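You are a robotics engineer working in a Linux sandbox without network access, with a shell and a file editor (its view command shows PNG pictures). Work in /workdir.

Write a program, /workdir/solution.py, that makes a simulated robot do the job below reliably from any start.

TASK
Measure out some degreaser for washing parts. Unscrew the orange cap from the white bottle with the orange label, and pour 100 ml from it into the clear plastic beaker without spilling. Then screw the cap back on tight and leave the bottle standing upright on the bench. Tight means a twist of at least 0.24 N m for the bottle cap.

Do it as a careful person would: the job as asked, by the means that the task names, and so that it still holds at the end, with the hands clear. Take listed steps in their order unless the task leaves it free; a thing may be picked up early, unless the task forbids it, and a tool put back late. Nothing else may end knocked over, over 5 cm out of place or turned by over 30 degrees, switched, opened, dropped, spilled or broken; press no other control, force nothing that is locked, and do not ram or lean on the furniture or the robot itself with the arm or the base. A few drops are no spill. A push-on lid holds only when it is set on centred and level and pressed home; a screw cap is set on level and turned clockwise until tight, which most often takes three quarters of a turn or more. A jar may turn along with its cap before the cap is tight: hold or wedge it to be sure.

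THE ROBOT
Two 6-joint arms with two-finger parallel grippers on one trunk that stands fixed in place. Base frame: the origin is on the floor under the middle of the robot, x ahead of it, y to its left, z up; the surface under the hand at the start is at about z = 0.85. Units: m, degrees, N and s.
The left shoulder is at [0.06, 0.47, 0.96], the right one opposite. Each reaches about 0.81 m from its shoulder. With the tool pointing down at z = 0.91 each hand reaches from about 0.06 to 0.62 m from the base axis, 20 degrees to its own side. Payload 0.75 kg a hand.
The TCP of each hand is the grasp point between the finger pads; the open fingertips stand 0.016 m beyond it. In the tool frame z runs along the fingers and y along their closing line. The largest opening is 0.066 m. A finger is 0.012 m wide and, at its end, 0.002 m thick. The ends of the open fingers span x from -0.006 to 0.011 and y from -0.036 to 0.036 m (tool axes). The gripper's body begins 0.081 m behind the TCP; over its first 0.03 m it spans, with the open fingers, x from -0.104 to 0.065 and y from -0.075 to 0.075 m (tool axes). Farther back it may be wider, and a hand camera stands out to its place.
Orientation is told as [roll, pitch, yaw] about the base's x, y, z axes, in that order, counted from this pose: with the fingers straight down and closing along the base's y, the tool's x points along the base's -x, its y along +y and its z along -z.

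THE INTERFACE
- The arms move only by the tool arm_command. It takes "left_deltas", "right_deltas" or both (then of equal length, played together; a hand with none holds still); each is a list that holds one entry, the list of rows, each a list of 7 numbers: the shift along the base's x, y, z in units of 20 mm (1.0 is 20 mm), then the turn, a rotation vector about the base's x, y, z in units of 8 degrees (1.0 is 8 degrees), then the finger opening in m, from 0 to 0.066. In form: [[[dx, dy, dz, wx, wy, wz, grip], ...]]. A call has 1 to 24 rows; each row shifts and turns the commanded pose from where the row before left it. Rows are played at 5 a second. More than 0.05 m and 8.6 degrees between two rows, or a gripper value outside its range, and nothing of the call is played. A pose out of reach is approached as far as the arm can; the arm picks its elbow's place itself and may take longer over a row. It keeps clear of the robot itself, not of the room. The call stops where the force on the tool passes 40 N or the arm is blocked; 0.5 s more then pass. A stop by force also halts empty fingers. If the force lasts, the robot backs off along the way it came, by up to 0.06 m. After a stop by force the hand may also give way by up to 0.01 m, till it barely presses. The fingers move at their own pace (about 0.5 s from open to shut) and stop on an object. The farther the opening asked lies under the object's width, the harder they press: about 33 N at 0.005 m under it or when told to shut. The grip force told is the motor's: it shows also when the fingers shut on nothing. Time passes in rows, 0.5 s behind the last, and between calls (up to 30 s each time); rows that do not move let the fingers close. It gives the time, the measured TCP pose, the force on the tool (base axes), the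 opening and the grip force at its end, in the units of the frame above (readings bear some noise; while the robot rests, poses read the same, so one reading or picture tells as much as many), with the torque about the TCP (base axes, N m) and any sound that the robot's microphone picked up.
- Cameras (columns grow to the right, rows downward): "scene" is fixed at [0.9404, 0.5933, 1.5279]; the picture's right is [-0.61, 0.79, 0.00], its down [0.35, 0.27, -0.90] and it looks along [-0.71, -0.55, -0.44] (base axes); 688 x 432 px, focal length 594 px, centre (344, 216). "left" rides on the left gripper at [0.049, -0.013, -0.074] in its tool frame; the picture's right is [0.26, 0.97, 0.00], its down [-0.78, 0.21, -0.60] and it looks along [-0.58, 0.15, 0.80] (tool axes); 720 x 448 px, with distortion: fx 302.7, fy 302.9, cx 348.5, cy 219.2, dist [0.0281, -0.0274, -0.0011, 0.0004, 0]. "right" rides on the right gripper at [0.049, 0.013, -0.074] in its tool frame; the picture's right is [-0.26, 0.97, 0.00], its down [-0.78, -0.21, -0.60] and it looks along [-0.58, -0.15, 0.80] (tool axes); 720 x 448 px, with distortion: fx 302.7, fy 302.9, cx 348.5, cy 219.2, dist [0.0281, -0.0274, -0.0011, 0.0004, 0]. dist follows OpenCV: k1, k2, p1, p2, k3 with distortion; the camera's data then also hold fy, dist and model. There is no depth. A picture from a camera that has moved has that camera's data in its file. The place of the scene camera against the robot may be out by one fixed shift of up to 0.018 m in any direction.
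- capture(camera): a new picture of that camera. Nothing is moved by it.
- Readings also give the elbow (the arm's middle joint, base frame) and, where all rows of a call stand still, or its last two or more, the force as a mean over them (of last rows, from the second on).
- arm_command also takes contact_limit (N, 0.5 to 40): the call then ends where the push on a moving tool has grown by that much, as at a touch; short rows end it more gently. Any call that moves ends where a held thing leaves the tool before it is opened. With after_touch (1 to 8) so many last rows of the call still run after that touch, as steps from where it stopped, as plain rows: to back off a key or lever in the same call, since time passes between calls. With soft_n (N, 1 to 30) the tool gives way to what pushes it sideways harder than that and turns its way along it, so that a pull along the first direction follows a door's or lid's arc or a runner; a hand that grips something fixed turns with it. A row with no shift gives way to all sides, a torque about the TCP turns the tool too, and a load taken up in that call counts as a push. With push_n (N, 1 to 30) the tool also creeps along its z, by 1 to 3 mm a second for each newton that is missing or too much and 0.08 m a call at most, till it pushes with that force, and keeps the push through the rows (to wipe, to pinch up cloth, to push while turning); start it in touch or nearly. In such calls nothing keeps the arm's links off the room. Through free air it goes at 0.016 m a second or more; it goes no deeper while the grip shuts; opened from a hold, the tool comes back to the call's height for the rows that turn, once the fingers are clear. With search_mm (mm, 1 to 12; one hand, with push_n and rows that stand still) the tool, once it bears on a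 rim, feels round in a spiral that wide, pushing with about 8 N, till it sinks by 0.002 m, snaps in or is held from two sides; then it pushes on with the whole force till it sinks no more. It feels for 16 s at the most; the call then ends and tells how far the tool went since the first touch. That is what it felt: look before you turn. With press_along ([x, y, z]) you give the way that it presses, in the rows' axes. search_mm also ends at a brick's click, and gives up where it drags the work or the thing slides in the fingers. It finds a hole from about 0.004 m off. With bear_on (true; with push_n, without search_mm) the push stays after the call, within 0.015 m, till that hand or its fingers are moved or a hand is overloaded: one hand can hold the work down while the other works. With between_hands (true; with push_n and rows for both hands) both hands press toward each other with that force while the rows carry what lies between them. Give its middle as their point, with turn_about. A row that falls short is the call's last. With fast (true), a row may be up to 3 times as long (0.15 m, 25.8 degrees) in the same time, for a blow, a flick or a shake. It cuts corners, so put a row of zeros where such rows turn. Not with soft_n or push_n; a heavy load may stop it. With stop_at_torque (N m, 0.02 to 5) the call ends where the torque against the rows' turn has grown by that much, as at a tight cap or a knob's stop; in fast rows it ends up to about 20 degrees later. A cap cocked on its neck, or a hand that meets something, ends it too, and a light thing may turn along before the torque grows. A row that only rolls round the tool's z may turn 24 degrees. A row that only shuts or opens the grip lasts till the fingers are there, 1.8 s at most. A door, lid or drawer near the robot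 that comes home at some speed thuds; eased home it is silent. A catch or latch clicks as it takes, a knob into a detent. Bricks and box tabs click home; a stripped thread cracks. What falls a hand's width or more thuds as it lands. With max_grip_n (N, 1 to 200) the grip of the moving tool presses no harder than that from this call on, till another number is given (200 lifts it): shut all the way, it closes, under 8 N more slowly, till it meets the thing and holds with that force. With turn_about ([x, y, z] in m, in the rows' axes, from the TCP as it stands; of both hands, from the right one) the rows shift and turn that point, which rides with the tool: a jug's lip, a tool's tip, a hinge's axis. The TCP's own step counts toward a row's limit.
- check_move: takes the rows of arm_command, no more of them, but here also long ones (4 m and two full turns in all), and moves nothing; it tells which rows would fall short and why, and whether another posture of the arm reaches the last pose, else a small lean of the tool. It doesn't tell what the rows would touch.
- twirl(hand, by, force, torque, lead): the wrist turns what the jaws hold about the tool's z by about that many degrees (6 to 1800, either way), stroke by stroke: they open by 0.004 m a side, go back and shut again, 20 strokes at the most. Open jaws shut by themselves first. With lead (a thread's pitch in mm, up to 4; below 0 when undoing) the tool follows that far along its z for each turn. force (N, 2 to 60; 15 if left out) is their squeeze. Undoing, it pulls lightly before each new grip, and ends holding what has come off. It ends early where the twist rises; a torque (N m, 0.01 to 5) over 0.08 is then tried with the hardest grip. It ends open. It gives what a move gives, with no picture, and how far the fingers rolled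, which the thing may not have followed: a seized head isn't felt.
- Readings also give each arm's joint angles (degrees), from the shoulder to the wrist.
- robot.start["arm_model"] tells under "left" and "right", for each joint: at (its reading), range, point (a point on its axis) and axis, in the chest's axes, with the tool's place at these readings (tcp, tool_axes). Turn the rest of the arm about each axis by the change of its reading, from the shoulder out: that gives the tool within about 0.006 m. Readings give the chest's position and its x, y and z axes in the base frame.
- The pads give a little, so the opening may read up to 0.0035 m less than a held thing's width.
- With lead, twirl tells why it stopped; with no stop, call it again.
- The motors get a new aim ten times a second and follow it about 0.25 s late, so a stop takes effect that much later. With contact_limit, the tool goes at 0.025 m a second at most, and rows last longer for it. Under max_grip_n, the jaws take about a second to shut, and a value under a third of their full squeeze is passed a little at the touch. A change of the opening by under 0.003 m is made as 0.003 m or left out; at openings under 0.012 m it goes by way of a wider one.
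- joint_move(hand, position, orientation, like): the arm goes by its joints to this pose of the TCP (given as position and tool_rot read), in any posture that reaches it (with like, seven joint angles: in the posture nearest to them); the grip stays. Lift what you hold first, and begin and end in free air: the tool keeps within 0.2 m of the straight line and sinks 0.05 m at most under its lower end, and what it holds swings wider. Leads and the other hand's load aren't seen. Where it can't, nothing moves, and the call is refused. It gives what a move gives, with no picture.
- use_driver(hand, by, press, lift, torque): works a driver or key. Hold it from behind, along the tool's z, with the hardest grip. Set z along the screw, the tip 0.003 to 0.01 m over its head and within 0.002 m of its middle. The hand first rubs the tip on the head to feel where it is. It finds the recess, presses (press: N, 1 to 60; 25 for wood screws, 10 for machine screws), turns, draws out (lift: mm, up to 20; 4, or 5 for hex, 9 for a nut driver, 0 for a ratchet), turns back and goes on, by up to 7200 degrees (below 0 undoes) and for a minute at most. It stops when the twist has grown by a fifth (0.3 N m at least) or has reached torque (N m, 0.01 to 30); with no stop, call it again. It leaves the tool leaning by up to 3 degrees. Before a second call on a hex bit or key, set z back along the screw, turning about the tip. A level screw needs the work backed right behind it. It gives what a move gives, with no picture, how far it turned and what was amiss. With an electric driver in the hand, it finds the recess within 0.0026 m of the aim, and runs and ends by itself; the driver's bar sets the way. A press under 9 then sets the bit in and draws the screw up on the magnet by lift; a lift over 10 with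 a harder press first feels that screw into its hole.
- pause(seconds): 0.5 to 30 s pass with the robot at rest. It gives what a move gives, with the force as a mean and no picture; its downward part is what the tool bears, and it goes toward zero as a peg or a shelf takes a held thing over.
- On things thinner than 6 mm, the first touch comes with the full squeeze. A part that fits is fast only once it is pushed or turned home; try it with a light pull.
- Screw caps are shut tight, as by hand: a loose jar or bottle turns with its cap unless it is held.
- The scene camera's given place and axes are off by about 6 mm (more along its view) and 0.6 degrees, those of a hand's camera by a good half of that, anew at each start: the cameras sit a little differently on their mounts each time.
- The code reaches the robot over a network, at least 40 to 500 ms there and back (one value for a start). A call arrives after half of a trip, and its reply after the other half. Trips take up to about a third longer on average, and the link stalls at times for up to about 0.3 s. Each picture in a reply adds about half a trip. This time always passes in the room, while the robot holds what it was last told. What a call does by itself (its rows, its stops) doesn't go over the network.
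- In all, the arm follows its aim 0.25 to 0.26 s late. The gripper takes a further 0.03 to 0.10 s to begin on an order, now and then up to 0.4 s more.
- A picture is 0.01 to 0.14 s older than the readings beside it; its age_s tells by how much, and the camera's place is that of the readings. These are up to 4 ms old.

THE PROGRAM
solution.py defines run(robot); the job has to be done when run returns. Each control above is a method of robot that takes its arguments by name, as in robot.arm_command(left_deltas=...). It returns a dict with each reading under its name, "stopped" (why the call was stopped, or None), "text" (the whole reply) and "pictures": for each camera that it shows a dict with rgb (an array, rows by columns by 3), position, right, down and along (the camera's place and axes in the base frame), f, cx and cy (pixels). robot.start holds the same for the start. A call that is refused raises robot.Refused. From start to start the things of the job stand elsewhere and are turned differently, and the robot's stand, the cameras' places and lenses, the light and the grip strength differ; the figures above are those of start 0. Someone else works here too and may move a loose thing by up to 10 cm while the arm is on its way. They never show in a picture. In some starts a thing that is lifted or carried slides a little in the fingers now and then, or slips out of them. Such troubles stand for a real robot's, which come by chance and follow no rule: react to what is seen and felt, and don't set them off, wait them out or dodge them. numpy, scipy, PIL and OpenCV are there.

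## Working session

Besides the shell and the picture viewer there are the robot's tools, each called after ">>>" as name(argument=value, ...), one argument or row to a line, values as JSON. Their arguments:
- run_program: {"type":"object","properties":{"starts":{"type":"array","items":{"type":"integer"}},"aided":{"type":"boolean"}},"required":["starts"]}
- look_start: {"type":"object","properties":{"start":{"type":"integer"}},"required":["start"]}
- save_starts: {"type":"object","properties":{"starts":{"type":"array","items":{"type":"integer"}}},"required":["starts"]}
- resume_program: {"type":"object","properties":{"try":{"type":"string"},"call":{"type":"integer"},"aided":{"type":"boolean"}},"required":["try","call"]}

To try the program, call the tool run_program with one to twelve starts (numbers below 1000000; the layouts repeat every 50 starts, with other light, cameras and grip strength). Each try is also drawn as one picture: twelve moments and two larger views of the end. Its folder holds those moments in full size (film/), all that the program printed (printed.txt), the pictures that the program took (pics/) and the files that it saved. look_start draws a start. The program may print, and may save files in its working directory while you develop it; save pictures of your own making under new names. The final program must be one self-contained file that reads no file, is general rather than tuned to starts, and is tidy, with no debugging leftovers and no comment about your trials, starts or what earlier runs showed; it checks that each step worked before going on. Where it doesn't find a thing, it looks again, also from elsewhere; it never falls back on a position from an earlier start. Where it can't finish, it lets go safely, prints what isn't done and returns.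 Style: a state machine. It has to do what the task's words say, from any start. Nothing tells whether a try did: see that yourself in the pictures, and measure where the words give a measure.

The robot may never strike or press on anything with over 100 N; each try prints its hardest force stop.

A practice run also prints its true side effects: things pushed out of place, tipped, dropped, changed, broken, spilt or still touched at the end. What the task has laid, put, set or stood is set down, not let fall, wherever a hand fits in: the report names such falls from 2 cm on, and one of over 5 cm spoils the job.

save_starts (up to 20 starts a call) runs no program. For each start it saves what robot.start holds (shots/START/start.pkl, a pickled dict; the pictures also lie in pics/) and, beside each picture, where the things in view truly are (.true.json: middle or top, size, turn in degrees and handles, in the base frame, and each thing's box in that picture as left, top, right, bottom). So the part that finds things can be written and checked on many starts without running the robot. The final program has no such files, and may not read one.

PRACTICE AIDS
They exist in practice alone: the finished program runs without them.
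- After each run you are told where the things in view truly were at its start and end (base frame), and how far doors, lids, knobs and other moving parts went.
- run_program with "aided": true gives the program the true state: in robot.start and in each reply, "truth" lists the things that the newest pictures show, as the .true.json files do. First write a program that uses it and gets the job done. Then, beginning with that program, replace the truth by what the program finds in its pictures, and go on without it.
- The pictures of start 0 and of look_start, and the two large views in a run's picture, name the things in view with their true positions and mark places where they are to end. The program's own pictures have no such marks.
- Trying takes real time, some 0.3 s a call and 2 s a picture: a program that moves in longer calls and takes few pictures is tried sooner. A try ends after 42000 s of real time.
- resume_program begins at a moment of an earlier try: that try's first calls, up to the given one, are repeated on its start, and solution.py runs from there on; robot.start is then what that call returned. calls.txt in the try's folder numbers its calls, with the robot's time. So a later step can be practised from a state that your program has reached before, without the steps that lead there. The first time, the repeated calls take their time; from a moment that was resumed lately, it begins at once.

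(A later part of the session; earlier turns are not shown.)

```bash
cd /workdir; cat src/e_arms.py
```

```text
# ---------------------------------------------------------------- arms

SHOULDER = {"left": np.array([0.06, 0.47, 0.96]), "right": np.array([0.06, -0.47, 0.96])}
UPPER_ARM, FOREARM, HAND, ELBOW_SET = 0.3059, 0.300, 0.200, 11.31
JOINT_LIMITS = np.array([(-175, 175), (-104, 70), (-90, 90), (22, 178), (-175, 175), (-105, 126), (-175, 175)])
WRIST_BEND = {"left": 1, "right": -1}
DOWN = np.diag([-1.0, 1.0, -1.0])
OPEN = 0.066


def pointing(azimuth, pitch, roll=0.0):
    """Tool axes with the fingers toward 'azimuth', 'pitch' below level, rolled about their own line."""
    return turn(azimuth * UP) @ turn([0, pitch - 90, 0]) @ DOWN @ turn(roll * UP)


def told(axes):
    """Tool axes as the robot tells them: roll, pitch and yaw."""
    m = axes @ DOWN
    yaw = bearing(m[:, 0])
    m = turn(-yaw * UP) @ m
    return [bearing([m[1, 1], -m[1, 2]]), bearing([m[0, 0], -m[2, 0]]), yaw]


def joints_for(side, pose):
    """The joint angles at a tool pose, in the posture that this arm works in; None if out of reach."""
    wrist = pose.at(-HAND) - SHOULDER[side]
    cosine = (wrist @ wrist - UPPER_ARM ** 2 - FOREARM ** 2) / (2 * UPPER_ARM * FOREARM)
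    if abs(cosine) > 1:
        return None
    elbow = math.acos(cosine)
    upper = angle(wrist, UP) - math.degrees(math.atan2(FOREARM * math.sin(elbow), UPPER_ARM + FOREARM * cosine))
    forearm = turn(bearing(wrist) * UP) @ turn([0, upper + math.degrees(elbow), 0])
    hand = forearm.T @ pose.R
    twist, bend, roll = bearing(hand[:, 2]), angle(hand[:, 2], UP), bearing(hand[2] * [-1, 1, 0])
    if WRIST_BEND[side] < 0:
        twist, bend, roll = twist + 180, -bend, roll + 180
    mirror = -WRIST_BEND[side]
    angles = [mirror * bearing(wrist), upper - ELBOW_SET, 0, math.degrees(elbow) + ELBOW_SET, mirror * twist, bend, mirror * roll]
    return (np.array(angles) + 180) % 360 - 180


def room(side, pose):
    """Degrees left at a tool pose to the nearest joint limit, or to a straight wrist, where the arm sticks."""
    angles = joints_for(side, pose)
    if angles is None:
        return -90.0
    return min((angles - JOINT_LIMITS[:, 0]).min(), (JOINT_LIMITS[:, 1] - angles).min(),
               abs(angles[5]) - 6, 110 - abs(angles[4]))


def between(a, b, count):
    """Poses along the straight way from a to b."""
    spin = turn_of(b.R @ a.R.T)
    return [Pose(a.p + t * (b.p - a.p), turn(t * spin) @ a.R) for t in np.linspace(0, 1, count)]


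class Arm:
    """One arm. Its soft joints leave the tool off its aim, so goals are reached by the readings."""

    def __init__(self, rig, side):
        self.rig, self.side = rig, side
        self.aim = self.pose
        self.opening = OPEN if self.read("grip_force") < 5 else 0.0
        self.camera_error, self.camera_known = np.zeros(3), 0.5

    def read(self, name):
        return self.rig.readings[f"{self.side}_{name}"]

    @property
    def pose(self):
        return Pose(self.read("position"), Rotation.from_euler("xyz", self.read("tool_rot"), degrees=True).as_matrix() @ DOWN)

    @property
    def width(self):
        return self.read("gripper_width")

    @property
    def wrist(self):
        return self.read("joint angles")[6]

    @property
    def twist(self):
        """The torque against a clockwise roll."""
        return -float(np.dot(self.read("ft_torque"), self.pose.axis))

    def holds(self, widths):
        return self.opening == 0 and widths[0] < self.width < widths[1]

    def look(self, settle=0.5):
        """A picture of this hand's camera, whose true place is taken from where it sees the open fingers."""
        if settle:
            self.rig.call("pause", seconds=settle)
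        picture, tool = self.rig.picture(self.side), self.pose
        if self.camera_known < 0.85 and self.opening == OPEN and self.width > OPEN - 0.0005:
            error, known = camera_error(View(picture), tool)
            if known > self.camera_known:
                self.camera_error, self.camera_known = error, known
        return View({**picture, "position": picture["position"] + tool.R @ self.camera_error}, tool, self.width)

    def follow(self, steps, **options):
        """Shifts and turns the aim by a (shift, spin) for each row. False if the arm was stopped or fell short."""
        rows = [[float(x) for x in (*np.divide(shift, 0.02), *np.divide(spin, 8), self.opening)] for shift, spin in steps]
        for done in range(0, len(rows), 24):
            reply = self.rig.call("arm_command", **{f"{self.side}_deltas": [rows[done:done + 24]]}, **options)
            if reply["stopped"] or "out of reach" in reply["text"]:
                self.aim = self.pose
                return False
        for shift, spin in steps:
            self.aim = self.aim.turned(turn(spin)).shifted(shift)
        return True

    def play(self, shift, spin, count, **options):
        return self.follow([(np.divide(shift, count), np.divide(spin, count))] * count, **options)

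    def nudge(self, shift, spin=(0.0, 0.0, 0.0), pace=0.01, **options):
        """Moves the aim by 'pace' a row at most."""
        count = math.ceil(max(norm(shift) / pace, norm(spin) / min(8.0, 400 * pace), 1))
        return self.play(shift, spin, count, **options)

    def go(self, goal, pace=0.02, within=0.004, tries=4):
        """Goes straight to a pose in free air, till the readings lie within so much of it. The aim leads only so far."""
        for _ in range(tries):
            shift, spin = goal.p - self.pose.p, turn_of(goal.R @ self.pose.R.T)
            if norm(shift) < within and norm(spin) < 400 * within:
                break
            aim = np.clip(self.aim.p + shift, goal.p - [0.03, 0.03, 0.015], goal.p + [0.03, 0.03, 0.08])
            if not self.nudge(aim - self.aim.p, spin, pace):
                raise Setback(f"the {self.side} arm was stopped on its way")

    def rise(self, height):
        """Goes straight up. The aim has to lead by some centimetres before the shoulder's friction gives."""
        goal = self.pose.p[2] + height
        while self.pose.p[2] < goal - 0.003:
            lead = self.aim.p[2] - self.pose.p[2]
            if lead > 0.075 or not self.nudge(np.clip(goal - self.pose.p[2], 0.006, 0.02) * UP, pace=0.005):
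                self.nudge(min(self.pose.p[2] + 0.04 - self.aim.p[2], 0) * UP)
                raise Setback(f"the {self.side} hand does not rise")

    def land(self):
        """Lowers what the hand holds, without turning it, till the hand no longer follows its aim."""
        heights, axes = [self.pose.p[2]], self.pose.R
        while len(heights) < 30:
            self.nudge(-0.006 * UP, 0.6 * turn_of(axes @ self.pose.R.T), 0.003)
            heights.append(self.pose.p[2])
            lead = 0.012 if heights[0] - heights[-1] > 0.005 else -0.016
            if len(heights) > 2 and heights[-3] - heights[-1] < 0.003 and self.aim.p[2] < heights[-1] + lead:
                return
        raise Setback(f"the {self.side} hand does not feel the bench")

    def flex(self, shift):
        """The step that moves the tool sideways by the wrist alone, whose light joints follow finer than the arm's."""
        lever = HAND * self.aim.axis
        spin = np.degrees(np.cross(lever, shift)) / HAND ** 2
        return np.cross(np.radians(spin), lever), spin

    def steer(self, shift):
        """Moves the tool a little sideways, till the readings have gone that far or something holds it."""
        goal, asked = self.pose.p + shift, np.zeros(3)
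        for _ in range(6):
            step = self.flex(goal - self.pose.p)
            if norm(step[0]) < 0.0005 or norm(asked) > norm(shift) + 0.002:
                break
            self.follow([step])
            asked += step[0]

    def rub(self, shift, advance, count=18):
        """Moves sideways and along the tool's z, rolling to and fro so that what it holds slides rather than sticks."""
        step, spin = self.flex(shift / count)
        self.follow([(step + self.aim.axis * advance / count, spin + self.aim.axis * (8 if row % 6 < 3 else -8)) for row in range(count)])

    def roll(self, degrees, advance=0.0, rate=20.0, **options):
        """Turns the wrist alone about the tool's z and moves along it."""
        return self.play(advance * self.aim.axis, degrees * self.aim.axis, math.ceil(abs(degrees) / rate) or 1, **options)

    def swing_to(self, goal):
        """Goes by the joints, which also gets the wrist into its working posture. Where that is refused, it goes straight."""
        angles = joints_for(self.side, goal)
        if angles is None:
            raise Setback(f"the {self.side} arm does not reach that far")
        try:
            self.rig.call("joint_move", hand=self.side, position=goal.p.tolist(), orientation=told(goal.R), like=angles.tolist())
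            self.aim = goal
        except Setback:
            self.roll(WRIST_BEND[self.side] * (self.wrist - angles[6]))
            self.go(goal, 0.02, 0.015)

    def grip(self, opening):
        self.opening = opening
        self.play(np.zeros(3), np.zeros(3), 3)


class Rig:
    """The robot with its latest readings."""

    def __init__(self, robot):
        self.robot, self.readings = robot, dict(robot.start)
        self.left, self.right = Arm(self, "left"), Arm(self, "right")

    def call(self, name, **arguments):
        try:
            reply = getattr(self.robot, name)(**arguments)
        except self.robot.Refused as refusal:
            raise Setback(f"{name} was refused: {refusal}") from None
        self.readings.update(reply)
        return reply

    @property
    def time(self):
        return self.readings["time_s"]

    def picture(self, camera):
        return self.call("capture", camera=camera)["pictures"][camera]

    def scene(self):
        return View(self.picture("scene"))
```

```bash
cd /workdir; head -c 28000 src/g_job.py
```

```text
# ---------------------------------------------------------------- the job

WRIST_END, CAP_GRIP = 165, 0.002
BODY_WIDTHS, BOTTLE_WIDTHS, CAP_WIDTHS = (0.056, 0.0655), (0.022, 0.0655), (0.026, 0.037)
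SAFE_TILT, LAST_TILT, PULSE, STOP_LAG = 58.0, 106.0, 5.0, 1.8
HOOK_TILT, HOOK_SHIFT = 8.0, 0.0045
TIGHT, FIRM = 0.29, 0.36
WATCH_RAY = (-0.25, 0.05, 1.0)
WATCHES = (((0.26, 0.34, 1.26), (0.45, 0.03, 0.93)), ((0.30, 0.20, 1.28), (0.45, -0.20, 0.90)),
           ((0.28, 0.40, 1.30), (0.45, 0.18, 0.93)), ((0.38, 0.28, 1.22), (0.42, -0.08, 0.90)))
MOST_VISITS = {"survey": 6, "fetch": 2, "straddle": 8, "regrip": 6, "bring": 24, "unscrew": 6, "seat": 5, "tighten": 7, "let_go": 3}
MOST_POURS = 5


class Job:
    """The state machine. Each state is a method that checks its own work and returns the next state.

    Each arm reads the same spot differently. Places are kept as the right arm reads them.
    """

    def __init__(self, robot):
        self.rig = Rig(robot)
        self.left, self.right = self.rig.left, self.rig.right
        self.visits = Counter()
        self.bench = BENCH            # its height as the scene camera sees it
        self.bottle = None            # the bottle where it stands, or last stood
        self.beaker_at = None         # the middle of the beaker's rim
        self.edge = None              # the x of the bench's front edge
        self.to_room = np.zeros(3)    # from the right arm's places to the scene camera's
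        self.to_left = None           # from the right arm's places to the left arm's
        self.azimuth = None           # from where the right hand holds the standing bottle
        self.held = None              # the bottle in the right tool's frame
        self.girth = None             # the opening with which it was taken; it shrinks as the bottle comes to lean
        self.aloft = self.stood = False  # whether it is off the bench, and whether it has been brought to a stand
        self.cap = None               # the cap in the left tool's frame, told as the bottle that it would close
        self.mouth = None             # the bottle as the left camera last saw it
        self.beaker = None            # the beaker as the left camera last saw it
        self.rim = None               # where the rim has proved to be while pouring
        self.way = None               # from where the right hand pours
        self.tilt = self.reached = 0.0  # the bottle's tilt now, and when it last poured
        self.dry = 0.0                # the tint of the beaker's wall before anything went in
        self.level = self.volume = 0.0  # what the beaker last showed, and last showed at rest
        self.flow = 0.0
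        self.turned, self.idle = 0.0, 0.0  # how far the cap is screwed on, and the twist while it turned freely
        self.opened = self.dosed = self.tight = self.standing = False

    def run(self):
        state = self.survey
        while state:
            name = state.__name__
            self.visits[name] += 1
            if self.visits[name] > MOST_VISITS.get(name, 12):
                self.give_up()
                break
            try:
                state = state()
            except Setback as setback:
                print(f"{name}: {setback}")
                state = self.take_stock
        self.report()

    @property
    def to_pour(self):
        """After too many failed pours the bottle is at least closed again."""
        return not self.dosed and self.visits["carry"] < MOST_POURS

    # ------------------------------------------------------------ looking

    def watch(self, number=0):
        """Takes the left hand up and out of the way, to where it overlooks the bench."""
        eye, point = WATCHES[number]
        goal = gazing(np.array(eye), point, WATCH_RAY, (-1, 0, 0))
        if norm(goal.p - self.left.pose.p) > 0.03:
            self.left.swing_to(goal)

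    def park(self):
        """Takes the left hand to its side, first up and back from what it is close to."""
        left, way = self.left, PARK.p - self.left.pose.p
        if norm(way) > 0.04:
            with suppress(Setback):
                left.go(left.pose.shifted(0.2 * way + np.clip(1.09 - left.pose.p[2], 0, 0.06) * UP), 0.02, 0.02, 2)
            left.swing_to(PARK)

    def views(self):
        """Pictures to search in, from ever more places."""
        yield self.rig.scene()
        for number in range(len(WATCHES)):
            self.watch(number)
            yield self.left.look()
            if number % 2:
                yield self.rig.scene()

    def find_both(self, view, near=None):
        """The capped bottle and the beaker, or None for each. The scene camera tells distance best by the bench's height."""
        bottle, beaker = None if self.opened or self.aloft else find_bottle(view), find_beaker(view, near)
        if view.on_hand:
            return bottle, beaker
        if bottle and beaker:
            self.bench = (bottle.p[2] + beaker.p[2]) / 2
        return bottle and grounded(view, bottle, CAP_MIDDLE, self.bench), beaker and grounded(view, beaker, RIM, self.bench)

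    def survey(self):
        self.watch()
        bottle = beaker = gap = None
        for view in self.views():
            seen, seen_beaker = self.find_both(view)
            bottle, beaker, gap = bottle or seen, beaker or seen_beaker, gap or seen and edge_gap(view, seen)
            if bottle and beaker and gap:
                self.bottle = Pose([*(bottle.at(CAP_MIDDLE) - self.to_room)[:2], BENCH])
                self.beaker_at, self.edge, self.stood = beaker.at(RIM) - self.to_room, self.bottle.p[0] - gap, False
                self.watch()
                return self.approach
        missing = "the bottle" if bottle is None else "the beaker" if beaker is None else "the bench's edge"
        raise Setback(f"{missing} is not to be seen")

    def look_round(self):
        """Looks where the beaker and the bench's edge are, measured from the bottle. What is hidden is taken to have stayed."""
        measured = False
        for look in (self.rig.scene, self.left.look):
            view = look()
            bottle, beaker = self.find_both(view, self.beaker_at + self.to_room)
            shift = self.to_room
            if bottle and norm((bottle.at(CAP_MIDDLE) - self.bottle.at(CAP_MIDDLE))[:2]) < 0.07:
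                shift, gap = (bottle.at(CAP_MIDDLE) - self.bottle.at(CAP_MIDDLE)) * [1, 1, 0], edge_gap(view, bottle)
                if gap and not measured and abs(self.bottle.p[0] - gap - self.edge) < 0.05:
                    self.edge, measured = self.bottle.p[0] - gap, True
            if not view.on_hand:
                self.beaker_at, self.to_room = self.beaker_at + self.to_room - shift, shift
            if beaker:
                self.beaker_at = beaker.at(RIM) - shift
                if measured or self.opened or self.aloft:
                    return

    # ------------------------------------------------------------ taking the bottle

    def hover(self, azimuth, height, back, within):
        """Brings the right hand to a place by the bottle and looks. Returns how far the top was from where it was thought."""
        cap = self.bottle.at(CAP_MIDDLE)
        goal = side_grip(cap, azimuth, cap[2] - BENCH - CAP_MIDDLE + height, back)
        self.right.go(goal.turned(swing(UP, self.bottle.axis)), 0.02 if back else 0.01, within, 6)
        seen = (track_open_bottle if self.opened else track_bottle)(self.right.look(), self.bottle)
        if seen is None:
            raise Setback("the right hand does not see the bottle")
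        self.bottle = seen if back < 0.1 else Pose(seen.at(CAP_MIDDLE) - CAP_MIDDLE * UP)
        return norm(seen.at(CAP_MIDDLE) - cap)

    def approach(self):
        """Looks at the bottle from well before it and chooses the way to it."""
        if self.right.read("joint angles")[5] > 0:
            self.right.swing_to(Pose([0.42, -0.27, 1.11], pointing(28, 0)))
        straight = bearing(self.bottle.p - SHOULDER["right"]) - 8
        self.right.go(side_grip(self.bottle.p, straight, 0.245, 0.2), 0.04, 0.02)
        self.hover(straight, 0.18, 0.2, 0.008)
        if not self.choose_way():
            return self.fetch
        return self.straddle if self.hover(self.azimuth, 0.175, 0.08, 0.004) < 0.025 else self.approach

    def choose_way(self):
        self.look_round()
        way = berth(self.bottle.p, self.beaker_at)
        if way:
            self.azimuth = way[1]
        return way is not None

    def fetch(self):
        """Where the right hand has no way to the bottle, the left one carries it by its cap to a better place."""
        left, seen = self.left, Pose([*(self.bottle.p + self.to_room)[:2], BENCH])
        shift = (stand_for(self.bottle.p, self.beaker_at, self.edge, self.to_room)[0] - self.bottle.p) * [1, 1, 0]
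        axes = cap_grip(seen.p, seen.p + shift)
        left.swing_to(before_cap(seen, axes))
        for back in (0.04, 0.02, 0.0, 0.0):
            seen = self.sight_cap(seen)
            left.go(Pose(seen.at(CAP_TOP - 0.004) - back * axes[:, 2], axes), 0.008, 0.002)
        left.grip(0.0)
        if not left.holds(CAP_WIDTHS):
            raise Setback("the left hand missed the cap")
        left.rise(0.018)
        left.go(left.pose.shifted(shift), 0.012, 0.008)
        left.land()
        self.free_left()
        left.go(left.pose.shifted(-0.06 * axes[:, 2]), 0.015, 0.02, 1)
        return self.survey

    def straddle(self):
        """The bottle is as wide as the open fingers, so they go round its neck and slide down over the shoulder."""
        if not self.opened and not self.choose_way():
            return self.approach
        miss = self.hover(self.azimuth, 0.175, 0.08, 0.004)
        if miss > 0.012:
            return self.straddle if miss < 0.03 or self.opened else self.approach
        self.hover(self.azimuth, 0.170, 0.0, 0.003)
        for _ in range(3):
            if self.hover(self.azimuth, 0.150, 0.0, 0.0015) < 0.002:
                break
        return self.grasp

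    def grasp(self):
        right = self.right
        start, neck = right.pose, self.bottle.at(0.150)
        for drop in (0.023, 0.150 - GRIP_HEIGHT):
            right.go(Pose(neck - drop * UP, start.R), 0.005, 0.003, 3)
        return self.shut_right()

    def regrip(self):
        """The bottle has slid in the fingers. Now that it stands they open, so that it rights itself, and follow it down."""
        goal = self.right.pose.shifted((GRIP_HEIGHT + 0.003 - self.held.p[0]) * UP)
        print("the bottle has slid in the fingers")
        self.right.grip(OPEN)
        self.right.go(goal, 0.005, 0.003, 3)
        return self.shut_right()

    def shut_right(self):
        self.right.grip(0.0)
        if not self.right.holds(BODY_WIDTHS):
            raise Setback("the right hand missed the bottle")
        self.girth = self.right.width
        self.note_standing()
        return self.bring

    def note_standing(self):
        """Takes the bottle to stand on the bench between the right fingers."""
        pose, floor = self.right.pose, self.bottle.p[2]
        self.aloft, self.held = False, grip_at(pose.p[2] - floor)
        self.bottle = Pose([*(pose @ self.held).p[:2], floor], self.bottle.R)

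    def check_hold(self):
        """Whether the right fingers are still on the bottle's body. Up on its shoulder, their opening tells how high."""
        if not self.right.holds(BOTTLE_WIDTHS):
            raise Setback("the bottle is not in the right hand")
        if not self.right.holds(BODY_WIDTHS):
            self.held = grip_at(np.interp(self.right.width, (0.030, BODY_WIDTHS[0]), (0.168, 0.140)))
        return self.right.holds(BODY_WIDTHS)

    def need_hold(self):
        if not self.check_hold() or self.held.p[0] > HIGHEST_GRIP:
            raise Setback("the bottle has slid down too far")

    # ------------------------------------------------------------ moving the bottle

    def clearance(self, tool):
        """How far the right hand and the bottle in it would be from the beaker."""
        return gap_to(self.beaker_at, tool.place(np.vstack([HAND_SHAPE, self.held.place(surface(BODY))])))

    def lift(self):
        """Takes the bottle off the bench. Far out the shoulder is too weak for that, so the bottle is slid in first."""
        arm, height, self.aloft = self.right, self.right.pose.p[2], True
        for _ in range(7):
            inward = bearing(SHOULDER["right"] - arm.pose.p)
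            ways = [0.016 * heading(inward + off) for off in (0, 25, -25, 50, -50)]
            ways = [way for way in ways if self.clearance(arm.pose.shifted(way)) > 0.01
                    and (way[0] > -0.003 or arm.pose.p[0] + way[0] > self.edge + LEAST_GAP)]
            while (strain(arm.pose) < 1 or not ways) and arm.aim.p[2] - arm.pose.p[2] < 0.06:
                if not arm.nudge(0.012 * UP, pace=0.006):
                    break
                if arm.pose.p[2] > height + 0.008:
                    return
            self.need_hold()
            if not ways:
                break
            arm.nudge((arm.pose.p[2] + 0.03 - arm.aim.p[2]) * UP)
            arm.nudge(ways[0], pace=0.004)
        raise Setback("the right arm does not lift the bottle")

    def haul(self, goal, pace):
        """Carries the bottle through free air. The stretched arm's friction may read as a push, so a stop is not final."""
        for _ in range(3):
            with suppress(Setback):
                return self.right.go(goal, pace, 0.008, 3)
            self.check_hold()
            pace = 0.006
        self.right.go(goal, pace, 0.008, 3)

    def bring(self):
        """Stands the bottle where the left hand reaches its top from above."""
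        self.look_round()
        to_left = self.to_room if self.to_left is None else self.to_left
        place, azimuth = stand_for(self.bottle.p, self.beaker_at, self.edge, to_left)
        inside = self.bottle.p[0] > self.edge + LEAST_GAP - 0.006
        if self.stood and inside and self.clearance(holding(self.bottle, self.azimuth, self.held)) > 0.003:
            place, azimuth = self.bottle.p, self.azimuth
        shift = (place - self.bottle.p) * [1, 1, 0]
        if norm(shift) > 0.005 and not self.aloft:
            self.lift()
        if self.aloft:
            self.bottle = self.bottle.turned(turn((azimuth - self.azimuth) * UP)).shifted(shift)
            self.azimuth = azimuth
            self.set_down()
            slid = self.held.p[0] > GRIP_HEIGHT + 0.015 or self.right.width < self.girth - 0.0018
            return self.regrip if slid else self.bring
        if not self.opened:
            return self.centre
        return self.carry if self.to_pour else self.offer

    def set_down(self):
        """Carries the bottle to its stand, just over the bench or high where the beaker is in the way, and lands it."""
        self.check_hold()
        start, low = self.right.pose, holding(self.bottle.shifted(0.02 * UP), self.azimuth, self.held)
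        if start.p[2] > low.p[2] + 0.04 or min(map(self.clearance, between(start, low, 8))) < 0.012:
            high = low.shifted((RIM + 0.02) * UP)
            self.haul(start.shifted(max(high.p[2] - start.p[2], 0) * UP), 0.01)
            self.haul(high, 0.015)
            self.haul(low.shifted(0.025 * UP), 0.008)
        else:
            self.haul(low, 0.015)
        self.right.land()
        self.check_hold()
        self.note_standing()
        self.stood = True

    # ------------------------------------------------------------ taking the cap off

    def in_line(self, bottle, height):
        """The left tool's pose on the bottle's axis at some height, rolled as it is now."""
        now = self.left.pose
        return Pose(bottle.at(height), swing(now.axis, -bottle.axis) @ now.R)

    def sight_cap(self, guess):
        seen = track_cap(self.left.look(), guess)
        if seen is None:
            raise Setback("the left hand does not see the cap")
        self.mouth = seen
        return seen

    def centre(self):
        """Brings the open left hand over the cap."""
        place = np.r_[(self.bottle.p + (self.to_room if self.to_left is None else self.to_left))[:2], BENCH]
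        azimuth = bearing(place - SHOULDER["left"])
        self.left.swing_to(Pose(place + (CAP_TOP + 0.075) * UP - 0.02 * heading(azimuth), pointing(azimuth, 82)))
        seen = self.sight_cap(Pose(place))
        known, self.to_left = self.to_left is not None, seen.at(CAP_TOP) - CAP_TOP * UP - self.bottle.p
        if not known and room("left", self.in_line(seen, CAP_TOP + 0.04)) < 12:
            self.stood = False
            return self.bring
        self.left.go(self.in_line(seen, CAP_TOP + 0.04), 0.015, 0.004)
        return self.unscrew if self.to_pour else self.retake

    def take_cap(self, wrist):
        """Shuts the left hand on the cap, along the bottle's axis and with the wrist at some angle."""
        left, self.cap = self.left, None
        if left.opening != OPEN:
            left.grip(OPEN)
        left.roll(left.wrist - wrist)
        seen = self.sight_cap(self.mouth)
        if left.pose.p[2] > seen.at(CAP_TOP + 0.025)[2]:
            left.go(self.in_line(seen, CAP_TOP + 0.022), 0.01, 0.002)
            seen = self.sight_cap(seen)
        for _ in range(4):
            goal = self.in_line(seen, CAP_TOP + CAP_GRIP)
            if norm(goal.p - left.pose.p) < 0.0015 and angle(goal.axis, left.pose.axis) < 0.8:
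                break
            left.go(goal, 0.006, 0.0008, 6)
            seen = self.sight_cap(seen)
        cap = left.pose.inverse @ seen
        left.grip(0.0)
        if not left.holds(CAP_WIDTHS):
            raise Setback("the left hand missed the cap")
        self.cap = cap

    def pull_cap(self):
        """Lifts the cap gently. Where it holds on to the bottle, the hand goes back down."""
        left = self.left
        start, bottle_height = left.pose, self.right.pose.p[2]
        for _ in range(8):
            left.nudge(-0.008 * start.axis, pace=0.004)
            if self.right.pose.p[2] > bottle_height + 0.004 or not left.holds(CAP_WIDTHS):
                break
            if left.pose.p[2] > start.p[2] + 0.02:
                self.opened, self.mouth = True, start @ self.cap
                self.sight_mouth(0.008)
                left.go(left.pose.shifted(0.04 * UP), 0.015, 0.015)
                return True
        if left.holds(CAP_WIDTHS):
            left.go(start, 0.005, 0.002)
        return False

    def unscrew(self):
        """Turns the cap as far as the wrist goes. If it doesn't come off then, it gets another turn."""
        self.take_cap(-WRIST_END)
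        self.left.roll(-2 * WRIST_END, -0.0025, 15)
        if not self.pull_cap():
            return self.unscrew
        return self.carry if self.to_pour else self.offer

    def past_cap(self, settle=0.5):
        """A picture of the left camera, with the cap in the fingers masked out. Notes where the cap has shifted."""
        view = self.left.look(settle)
        if not self.left.holds(CAP_WIDTHS):
            raise Setback("the cap is not in the left hand")
        fingers, view.hidden = view.hidden, np.zeros_like(view.hidden)
        cap, (sure,) = refind(view, view.tool @ self.cap, loose_cap, CAP_MIDDLE, 0.003, 1.0)
        if sure > 0.5:
            self.cap = self.cap.shifted(view.tool.inverse.place(cap.at(CAP_MIDDLE)) - self.cap.at(CAP_MIDDLE))
        if sure < 0.7:
            other, (surer,) = refind(view, view.tool @ self.cap, loose_cap, CAP_MIDDLE, 0.012, 20)
            if surer > max(sure + 0.05, 0.65):
                cap, self.cap = other, view.tool.inverse @ other
        view.hidden = fingers
        view.hide(cap.place(surface(CAP)), 2)
        return view

    def sight_mouth(self, slide):
        seen = track_open_bottle(self.past_cap(), self.mouth, slide)
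        if seen is None:
            raise Setback("the left hand does not see the open bottle")
        self.mouth = seen

    # ------------------------------------------------------------ pouring

    def over_beaker(self, tilt, rise=0.0):
        return tipped(self.rim, self.way, tilt, self.held).shifted(rise * UP)

    def carry(self):
        """Takes the open bottle upright to a place over the beaker."""
        self.left.swing_to(PARK)
        self.look_round()
        self.rim = np.array([*self.beaker_at[:2], self.bottle.p[2] + RIM])
        self.way = pour_way(self.rim, self.held, self.edge)
        self.lift()
        start, goal = self.right.pose, self.over_beaker(0, 0.035)
        self.haul(Pose([*(start.p - 0.015 * unit(start.p - SHOULDER["right"]))[:2], goal.p[2]], start.R), 0.01)
        self.need_hold()
        self.haul(goal, 0.015)
        return self.take_aim

    def sight_beaker(self, view, still):
        """Finds the beaker anew. If it is farther off than 'still' it has been moved, and the rim's place follows."""
        seen = track_beaker(view, self.beaker)
        if seen is None:
            raise Setback("the left hand does not see the beaker")
        shift, self.beaker = (seen.at(RIM) - self.beaker.at(RIM)) * [1, 1, 0], seen
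        if norm(shift) > still:
            self.rim, self.beaker_at, self.dry = self.rim + shift, self.beaker_at + shift, 0.0
        return norm(shift) > still

    def sight_spout(self, view, *slides):
        """Measures the rim's place from the bottle's mouth, if the picture shows it."""
        read, level = self.right.pose @ self.held, swing(UP, self.beaker.axis)
        guess = read.turned(level, self.rim).shifted(self.beaker.at(RIM) - self.rim)
        for slide in slides if view.shows(view.project(guess.at(MOUTH)), 15) else ():
            seen, (ring, white, *_) = refind(view, guess, open_bottle, MOUTH, slide)
            if ring > 0.7 and white > 0.5:
                self.rim = read.at(MOUTH) - level.T @ (seen.at(MOUTH) - self.beaker.at(RIM))
                return True
        return False

    def take_aim(self):
        """Tilts the bottle short of pouring and sets it over the beaker, as one picture shows both."""
        self.beaker = Pose([*(self.beaker_at + self.to_room)[:2], BENCH])
        self.left.swing_to(lookout(self.beaker.at(0.075), 0.37, 36))
        if self.sight_beaker(self.past_cap(), 0.045):
            return self.follow_beaker
        for tilt in (20, 40, SAFE_TILT):
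            self.tilt = tilt
            self.right.go(self.over_beaker(tilt, 0.025), 0.012, 0.008, 2)
        self.held = find_hold(self.right.look()) or self.held
        self.need_hold()
        sightings, still = 0, 0.015
        for elevation in (30, 37, 25, 33):
            view = self.past_cap()
            if self.sight_beaker(view, still):
                return self.follow_beaker
            if self.sight_spout(view, *((0.015, 0.04) if sightings else (0.06, 0.025))):
                self.right.go(self.over_beaker(self.tilt), 0.008, 0.004)
                sightings, still = sightings + 1, 0.015
                if sightings == 2:
                    break
            else:
                self.left.go(lookout(self.beaker.at(0.075), 0.35, elevation), 0.012, 0.006)
                still = 0.03
        if not sightings:
            raise Setback("the left hand does not see the bottle's mouth")
        self.left.go(lookout(self.beaker.at(0.035), 0.27, 33), 0.012, 0.006)
        view = self.past_cap()
        if self.sight_beaker(view, 0.03):
            raise Setback("the beaker was moved")
        if self.level:
            return self.resume
        self.dry = wall_tint(view, self.beaker)
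        return self.pour

    def follow_beaker(self):
        print("the beaker was moved")
        self.set_upright()
        self.park()
        self.way = pour_way(self.rim, self.held, self.edge)
        self.haul(self.over_beaker(0, 0.035), 0.012)
        return self.take_aim

    def tip(self, tilt):
        """Rolls the bottle to some tilt and keeps its mouth over the beaker."""
        miss = self.over_beaker(tilt).p - self.right.pose.p
        spin, self.tilt = (self.tilt - tilt) * self.right.aim.axis, tilt
        if not self.right.nudge(miss * (norm(miss) > 0.005), spin, 0.01):
            raise Setback("the right arm was stopped while pouring")

    def rock(self, spins):
        """Tilts the bottle by the wrist alone, by so many degrees in each row."""
        if not self.right.follow([(np.zeros(3), -spin * self.right.aim.axis) for spin in spins]):
            raise Setback("the right arm was stopped while pouring")
        self.tilt += sum(spins)

    def gauge(self):
        """Reads the level, and keeps track of the beaker and the bottle's mouth."""
        view = self.past_cap(0)
        self.need_hold()
        if self.sight_beaker(view, 0.012):
            raise Setback("the beaker was moved")
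        volume = volume_of(wall_tint(view, self.beaker) - self.dry)
        self.level = volume or self.level
        self.sight_spout(view, 0.012, 0.035)
        return volume

    def pour(self):
        """Tilts on while the level rises too slowly. The stream makes waves, so it is stopped well short of the dose."""
        marks, unread = [], 0
        now = tipped_at = self.rig.time
        while self.tilt < LAST_TILT:
            volume = self.gauge()
            tilt = self.reached = self.tilt
            cycle, now = self.rig.time - now, self.rig.time
            unread = unread + 1 if marks and not volume else 0
            self.flow = 8.0
            if volume:
                marks = [mark for mark in marks if mark[0] > now - 6.5] + [(now, volume)]
                if len(marks) > 2:
                    times, volumes = np.transpose(marks)
                    self.flow, volume = np.polyfit(times - now, volumes, 1)
            if unread > 1 or volume + (STOP_LAG + cycle) * np.clip(self.flow, 3.5, 10) > DOSE - 8:
                self.rock([-PULSE / 2] * 2)
                return self.top_up
            if not marks:
                tilt, tipped_at = tilt + max((88 - tilt) / 8, min(0.6 * cycle, 1.1)), now
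            elif self.flow < 2.4 and now > tipped_at + 5:
                tilt, tipped_at = tilt + 1, now
            self.tip(tilt)
        raise Setback("the bottle gives no more")

    def resume(self):
        """Goes on with a pour that was broken off, from a little short of its tilt."""
        goal, self.flow = self.reached - PULSE - 1.5, 0.0
        while self.tilt < goal:
            self.tip(min(self.tilt + 4, goal))
            self.gauge()
        return self.top_up

    def top_up(self):
        """Reads the calm level and adds what is missing in pulses. 'gain' is what a pulse of full length is thought to give."""
        gain, share = 3.2 * np.clip(self.flow, 4, 10), 0.0
        for _ in range(14):
            self.rig.call("pause", seconds=2.0)
            volume = self.gauge()
            if volume < self.volume - 15:
                raise Setback("the level is not to be read")
            if share:
                gain = max(0.6 * (volume - self.volume) / share, 0.5 * gain)
            self.volume, missing = volume, DOSE - volume
            if missing < 2:
                self.dosed = True
                return self.put_back
            if missing > 40:
                self.tip(self.tilt + PULSE)
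                return self.pour
            self.tip(self.tilt + np.clip((missing - gain) / 18, 0.3 * (gain < missing), 1))
            rows = int(np.clip(16 * missing / max(gain, 7) - 2, 0, 14))
            share, self.reached = (rows + 2) / 16, self.tilt + PULSE
            self.rock([PULSE / 5] * 5 + [0] * rows + [-PULSE / 5] * 5)
        raise Setback("the level does not reach the dose")

    def set_upright(self):
        for tilt in (75, 66, SAFE_TILT, 40, 20, 0):
            if tilt < self.tilt:
                self.right.go(self.over_beaker(tilt, min(0.001 * (85 - tilt), 0.03)), 0.012, 0.008, 2)
                self.tilt = tilt

    def put_back(self):
        self.set_upright()
        self.park()
        r
```

```bash
cd /workdir; tail -c +27900 src/g_job.py
```

```text
   self.tilt = tilt

    def put_back(self):
        self.set_upright()
        self.park()
        return self.bring

    # ------------------------------------------------------------ putting the cap on

    def over_mouth(self, lift):
        """The left tool's pose with the cap in line with the bottle and so far over its seat."""
        cap = self.left.pose @ self.cap
        tool = self.left.pose.turned(swing(cap.axis, self.mouth.axis), cap.at(CAP_MIDDLE))
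        return tool.shifted(self.mouth.at(CAP_MIDDLE + lift) - cap.at(CAP_MIDDLE))

    def cap_gap(self):
        """How high the cap in the left hand is over its seat."""
        return float((self.left.pose @ self.cap).at(CAP_MIDDLE)[2] - self.mouth.at(CAP_MIDDLE)[2])

    def offer(self):
        """Brings the cap over the mouth, with the wrist wound back. Each further try looks from another side."""
        left, self.mouth = self.left, Pose(self.bottle.p + self.to_left)
        azimuth = bearing(self.mouth.p - SHOULDER["left"])
        aside = 0.02 * heading(110 * self.visits["offer"]) * (self.visits["offer"] > 1)
        left.swing_to(Pose(self.mouth.at(CAP_TOP + 0.075) - 0.015 * heading(azimuth) + aside, pointing(azimuth, 82, -WRIST_END + 15)))
        left.roll(left.wrist - WRIST_END)
        self.sight_mouth(0.03)
        left.go(self.over_mouth(0.045), 0.012, 0.004)
        self.sight_mouth(0.008)
        self.to_left = self.mouth.at(CAP_TOP) - CAP_TOP * UP - self.bottle.p
        return self.seat

    def hook(self, low):
        """Lowers the cap aslant, with its skirt beyond one side of the neck, draws it back against the neck and levels it."""
        left = self.left
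        goal = self.over_mouth(0.022)
        goal = goal.turned(turn(HOOK_TILT * np.cross(UP, low)), (goal @ self.cap).at(CAP[0][0])).shifted(HOOK_SHIFT * low)
        left.go(goal, 0.008, 0.002)
        left.steer(goal.p - left.pose.p)
        left.nudge((0.007 - self.cap_gap()) * UP, pace=0.003)
        left.rub(-0.010 * low, 0.003)
        goal = self.over_mouth(self.cap_gap() - 0.008)
        left.nudge(goal.p - left.pose.p, turn_of(goal.R @ left.pose.R.T), 0.003)

    def seat(self):
        """Gets the cap down over the neck. Where it stays on the rim, the next try is from another side."""
        left = self.left
        for attempt in range(3):
            left.go(self.over_mouth(0.028), 0.008, 0.002)
            self.sight_mouth(0.005)
            self.hook(heading(bearing(left.pose.p - SHOULDER["left"]) + 90 + 120 * attempt))
            self.past_cap()
            if self.cap_gap() < 0.0075:
                self.opened, self.turned = False, 0.0
                askew = norm(self.cap.at(CAP_MIDDLE)[:2]) > 0.003 or angle(self.cap.axis, -UP) > 4
                return self.retake if askew else self.tighten
            left.rise(0.012)
        raise Setback("the cap does not go onto the neck")

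    def retake(self):
        self.take_cap(WRIST_END)
        self.left.nudge((self.left.pose.p[2] - 0.002 - self.left.aim.p[2]) * UP, pace=0.005)
        return self.tighten

    def tighten(self):
        """Screws the cap down till the twist rises, then on in small steps till it is firm or the wrist is at its end."""
        left, start, free = self.left, self.left.wrist, True
        if not self.turned:
            left.roll(40, 0.0004)
            self.idle = float(np.clip(left.twist, 0.03, 0.08))
            free = left.roll(160, 0.0015, 14, stop_at_torque=0.2)
        if free:
            left.roll(left.wrist + WRIST_END - 12, 0.0008, 2.5, stop_at_torque=0.12)
        twists, twist = [0.0], 0.0
        while left.wrist > -WRIST_END - 5 and twist < FIRM and len(twists) < 20:
            left.roll(1.5)
            twists.append(left.twist - self.idle)
            twist = np.mean(twists[-2:])
        self.turned += start - left.wrist
        if not left.holds(CAP_WIDTHS):
            raise Setback("the left hand slipped off the cap")
        if twist > (TIGHT if len(twists) == 20 else FIRM):
            if self.turned < 150 and self.visits["seat"] < 3:
                print("the cap has jammed on its thread")
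                return self.unscrew
            self.tight = True
            return self.let_go
        if max(twists) < 0.1 and self.pull_cap():
            print("the cap has not taken its thread")
            return self.offer
        return self.retake

    # ------------------------------------------------------------ letting go

    def free_left(self):
        """Opens the left hand and takes it up from the bottle."""
        left, self.cap = self.left, None
        left.grip(OPEN)
        if left.pose.p[2] < BENCH + CAP_TOP + 0.06:
            left.go(left.pose.shifted(0.06 * UP), 0.012, 0.01)

    def raise_right(self, height):
        """Opens the right hand and lets it slide up the bottle to some height over its foot."""
        self.right.grip(OPEN)
        self.right.rise(self.bottle.p[2] + height - self.right.pose.p[2])
        self.held = None

    def withdraw_right(self):
        right = self.right
        if norm((right.pose.p - self.bottle.p)[:2]) < 0.06:
            self.raise_right(0.163)
            right.go(right.pose.shifted(0.03 * UP - 0.1 * right.pose.axis), 0.015, 0.03, 1)

    def let_go(self):
        """The open right fingers still rub on the bottle, so the left hand holds it down while they slide off upward."""
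        with suppress(Setback):
            self.raise_right(0.138)
        self.free_left()
        self.withdraw_right()
        seen = self.sight_cap(Pose(self.bottle.p + self.to_left))
        self.standing = angle(seen.axis, UP) < 15
        self.left.swing_to(PARK)
        return None

    # ------------------------------------------------------------ setbacks

    def take_stock(self):
        """Stops any flow, sees what each hand still holds and goes on with what is left to do."""
        left, right = self.left, self.right
        if self.held and right.opening == 0 and not right.holds(BOTTLE_WIDTHS):
            print("the bottle has slipped from the right hand")
            self.bottle = Pose([*right.pose.p[:2], self.bottle.p[2]])
            self.held, self.aloft, self.stood, self.tilt = None, False, False, 0.0
        if self.tilt > 70:
            self.rock([-4] * 3)
        self.set_upright()
        if self.tight:
            return self.let_go
        if self.opened and not left.holds(CAP_WIDTHS):
            print("the cap has slipped from the left hand")
            return self.give_up
        if not self.opened:
            if self.held is None and left.holds(CAP_WIDTHS):
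                left.land()
            self.free_left()
        if self.held:
            return self.put_back if right.opening == 0 else self.shut_right
        if self.bottle:
            self.withdraw_right()
        return self.straddle if self.opened else self.survey

    def lay_cap(self):
        left, rest = self.left, np.array([self.edge + 0.1, 0.33, BENCH])
        azimuth = bearing(rest - SHOULDER["left"])
        left.go(left.pose.shifted(0.05 * UP), 0.012, 0.015)
        left.swing_to(Pose(rest + 0.2 * UP, pointing(azimuth, 88)))
        left.go(Pose(rest + 0.06 * UP, pointing(azimuth, 88)), 0.015, 0.008)
        left.land()
        left.nudge((left.pose.p[2] + 0.012 - left.aim.p[2]) * UP, pace=0.004)

    def give_up(self):
        """Sets down what the hands hold and takes them away."""
        with suppress(Setback):
            if self.aloft:
                self.put_back()
        with suppress(Setback):
            if self.aloft:
                self.set_down()
        with suppress(Setback):
            if self.opened and self.left.holds(CAP_WIDTHS):
                self.lay_cap()
        with suppress(Setback):
            if self.held and not self.aloft:
                self.raise_right(0.138)
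        with suppress(Setback):
            self.free_left()
            self.park()
        with suppress(Setback):
            if self.bottle and not self.held:
                self.withdraw_right()

    def report(self):
        checks = ((self.dosed, f"the dose is not poured (about {self.level:.0f} ml are in the beaker)"),
                  (self.volume < 1.1 * DOSE, f"too much was poured (about {self.volume:.0f} ml)"),
                  (self.tight, "the cap is not screwed back on tight"),
                  (self.standing, "the bottle was not seen standing free"))
        faults = [text for good, text in checks if not good]
        print("Not done: " + "; ".join(faults) if faults else f"Done: about {self.volume:.0f} ml poured, cap tight, bottle standing")


def run(robot):
    Job(robot).run()
```

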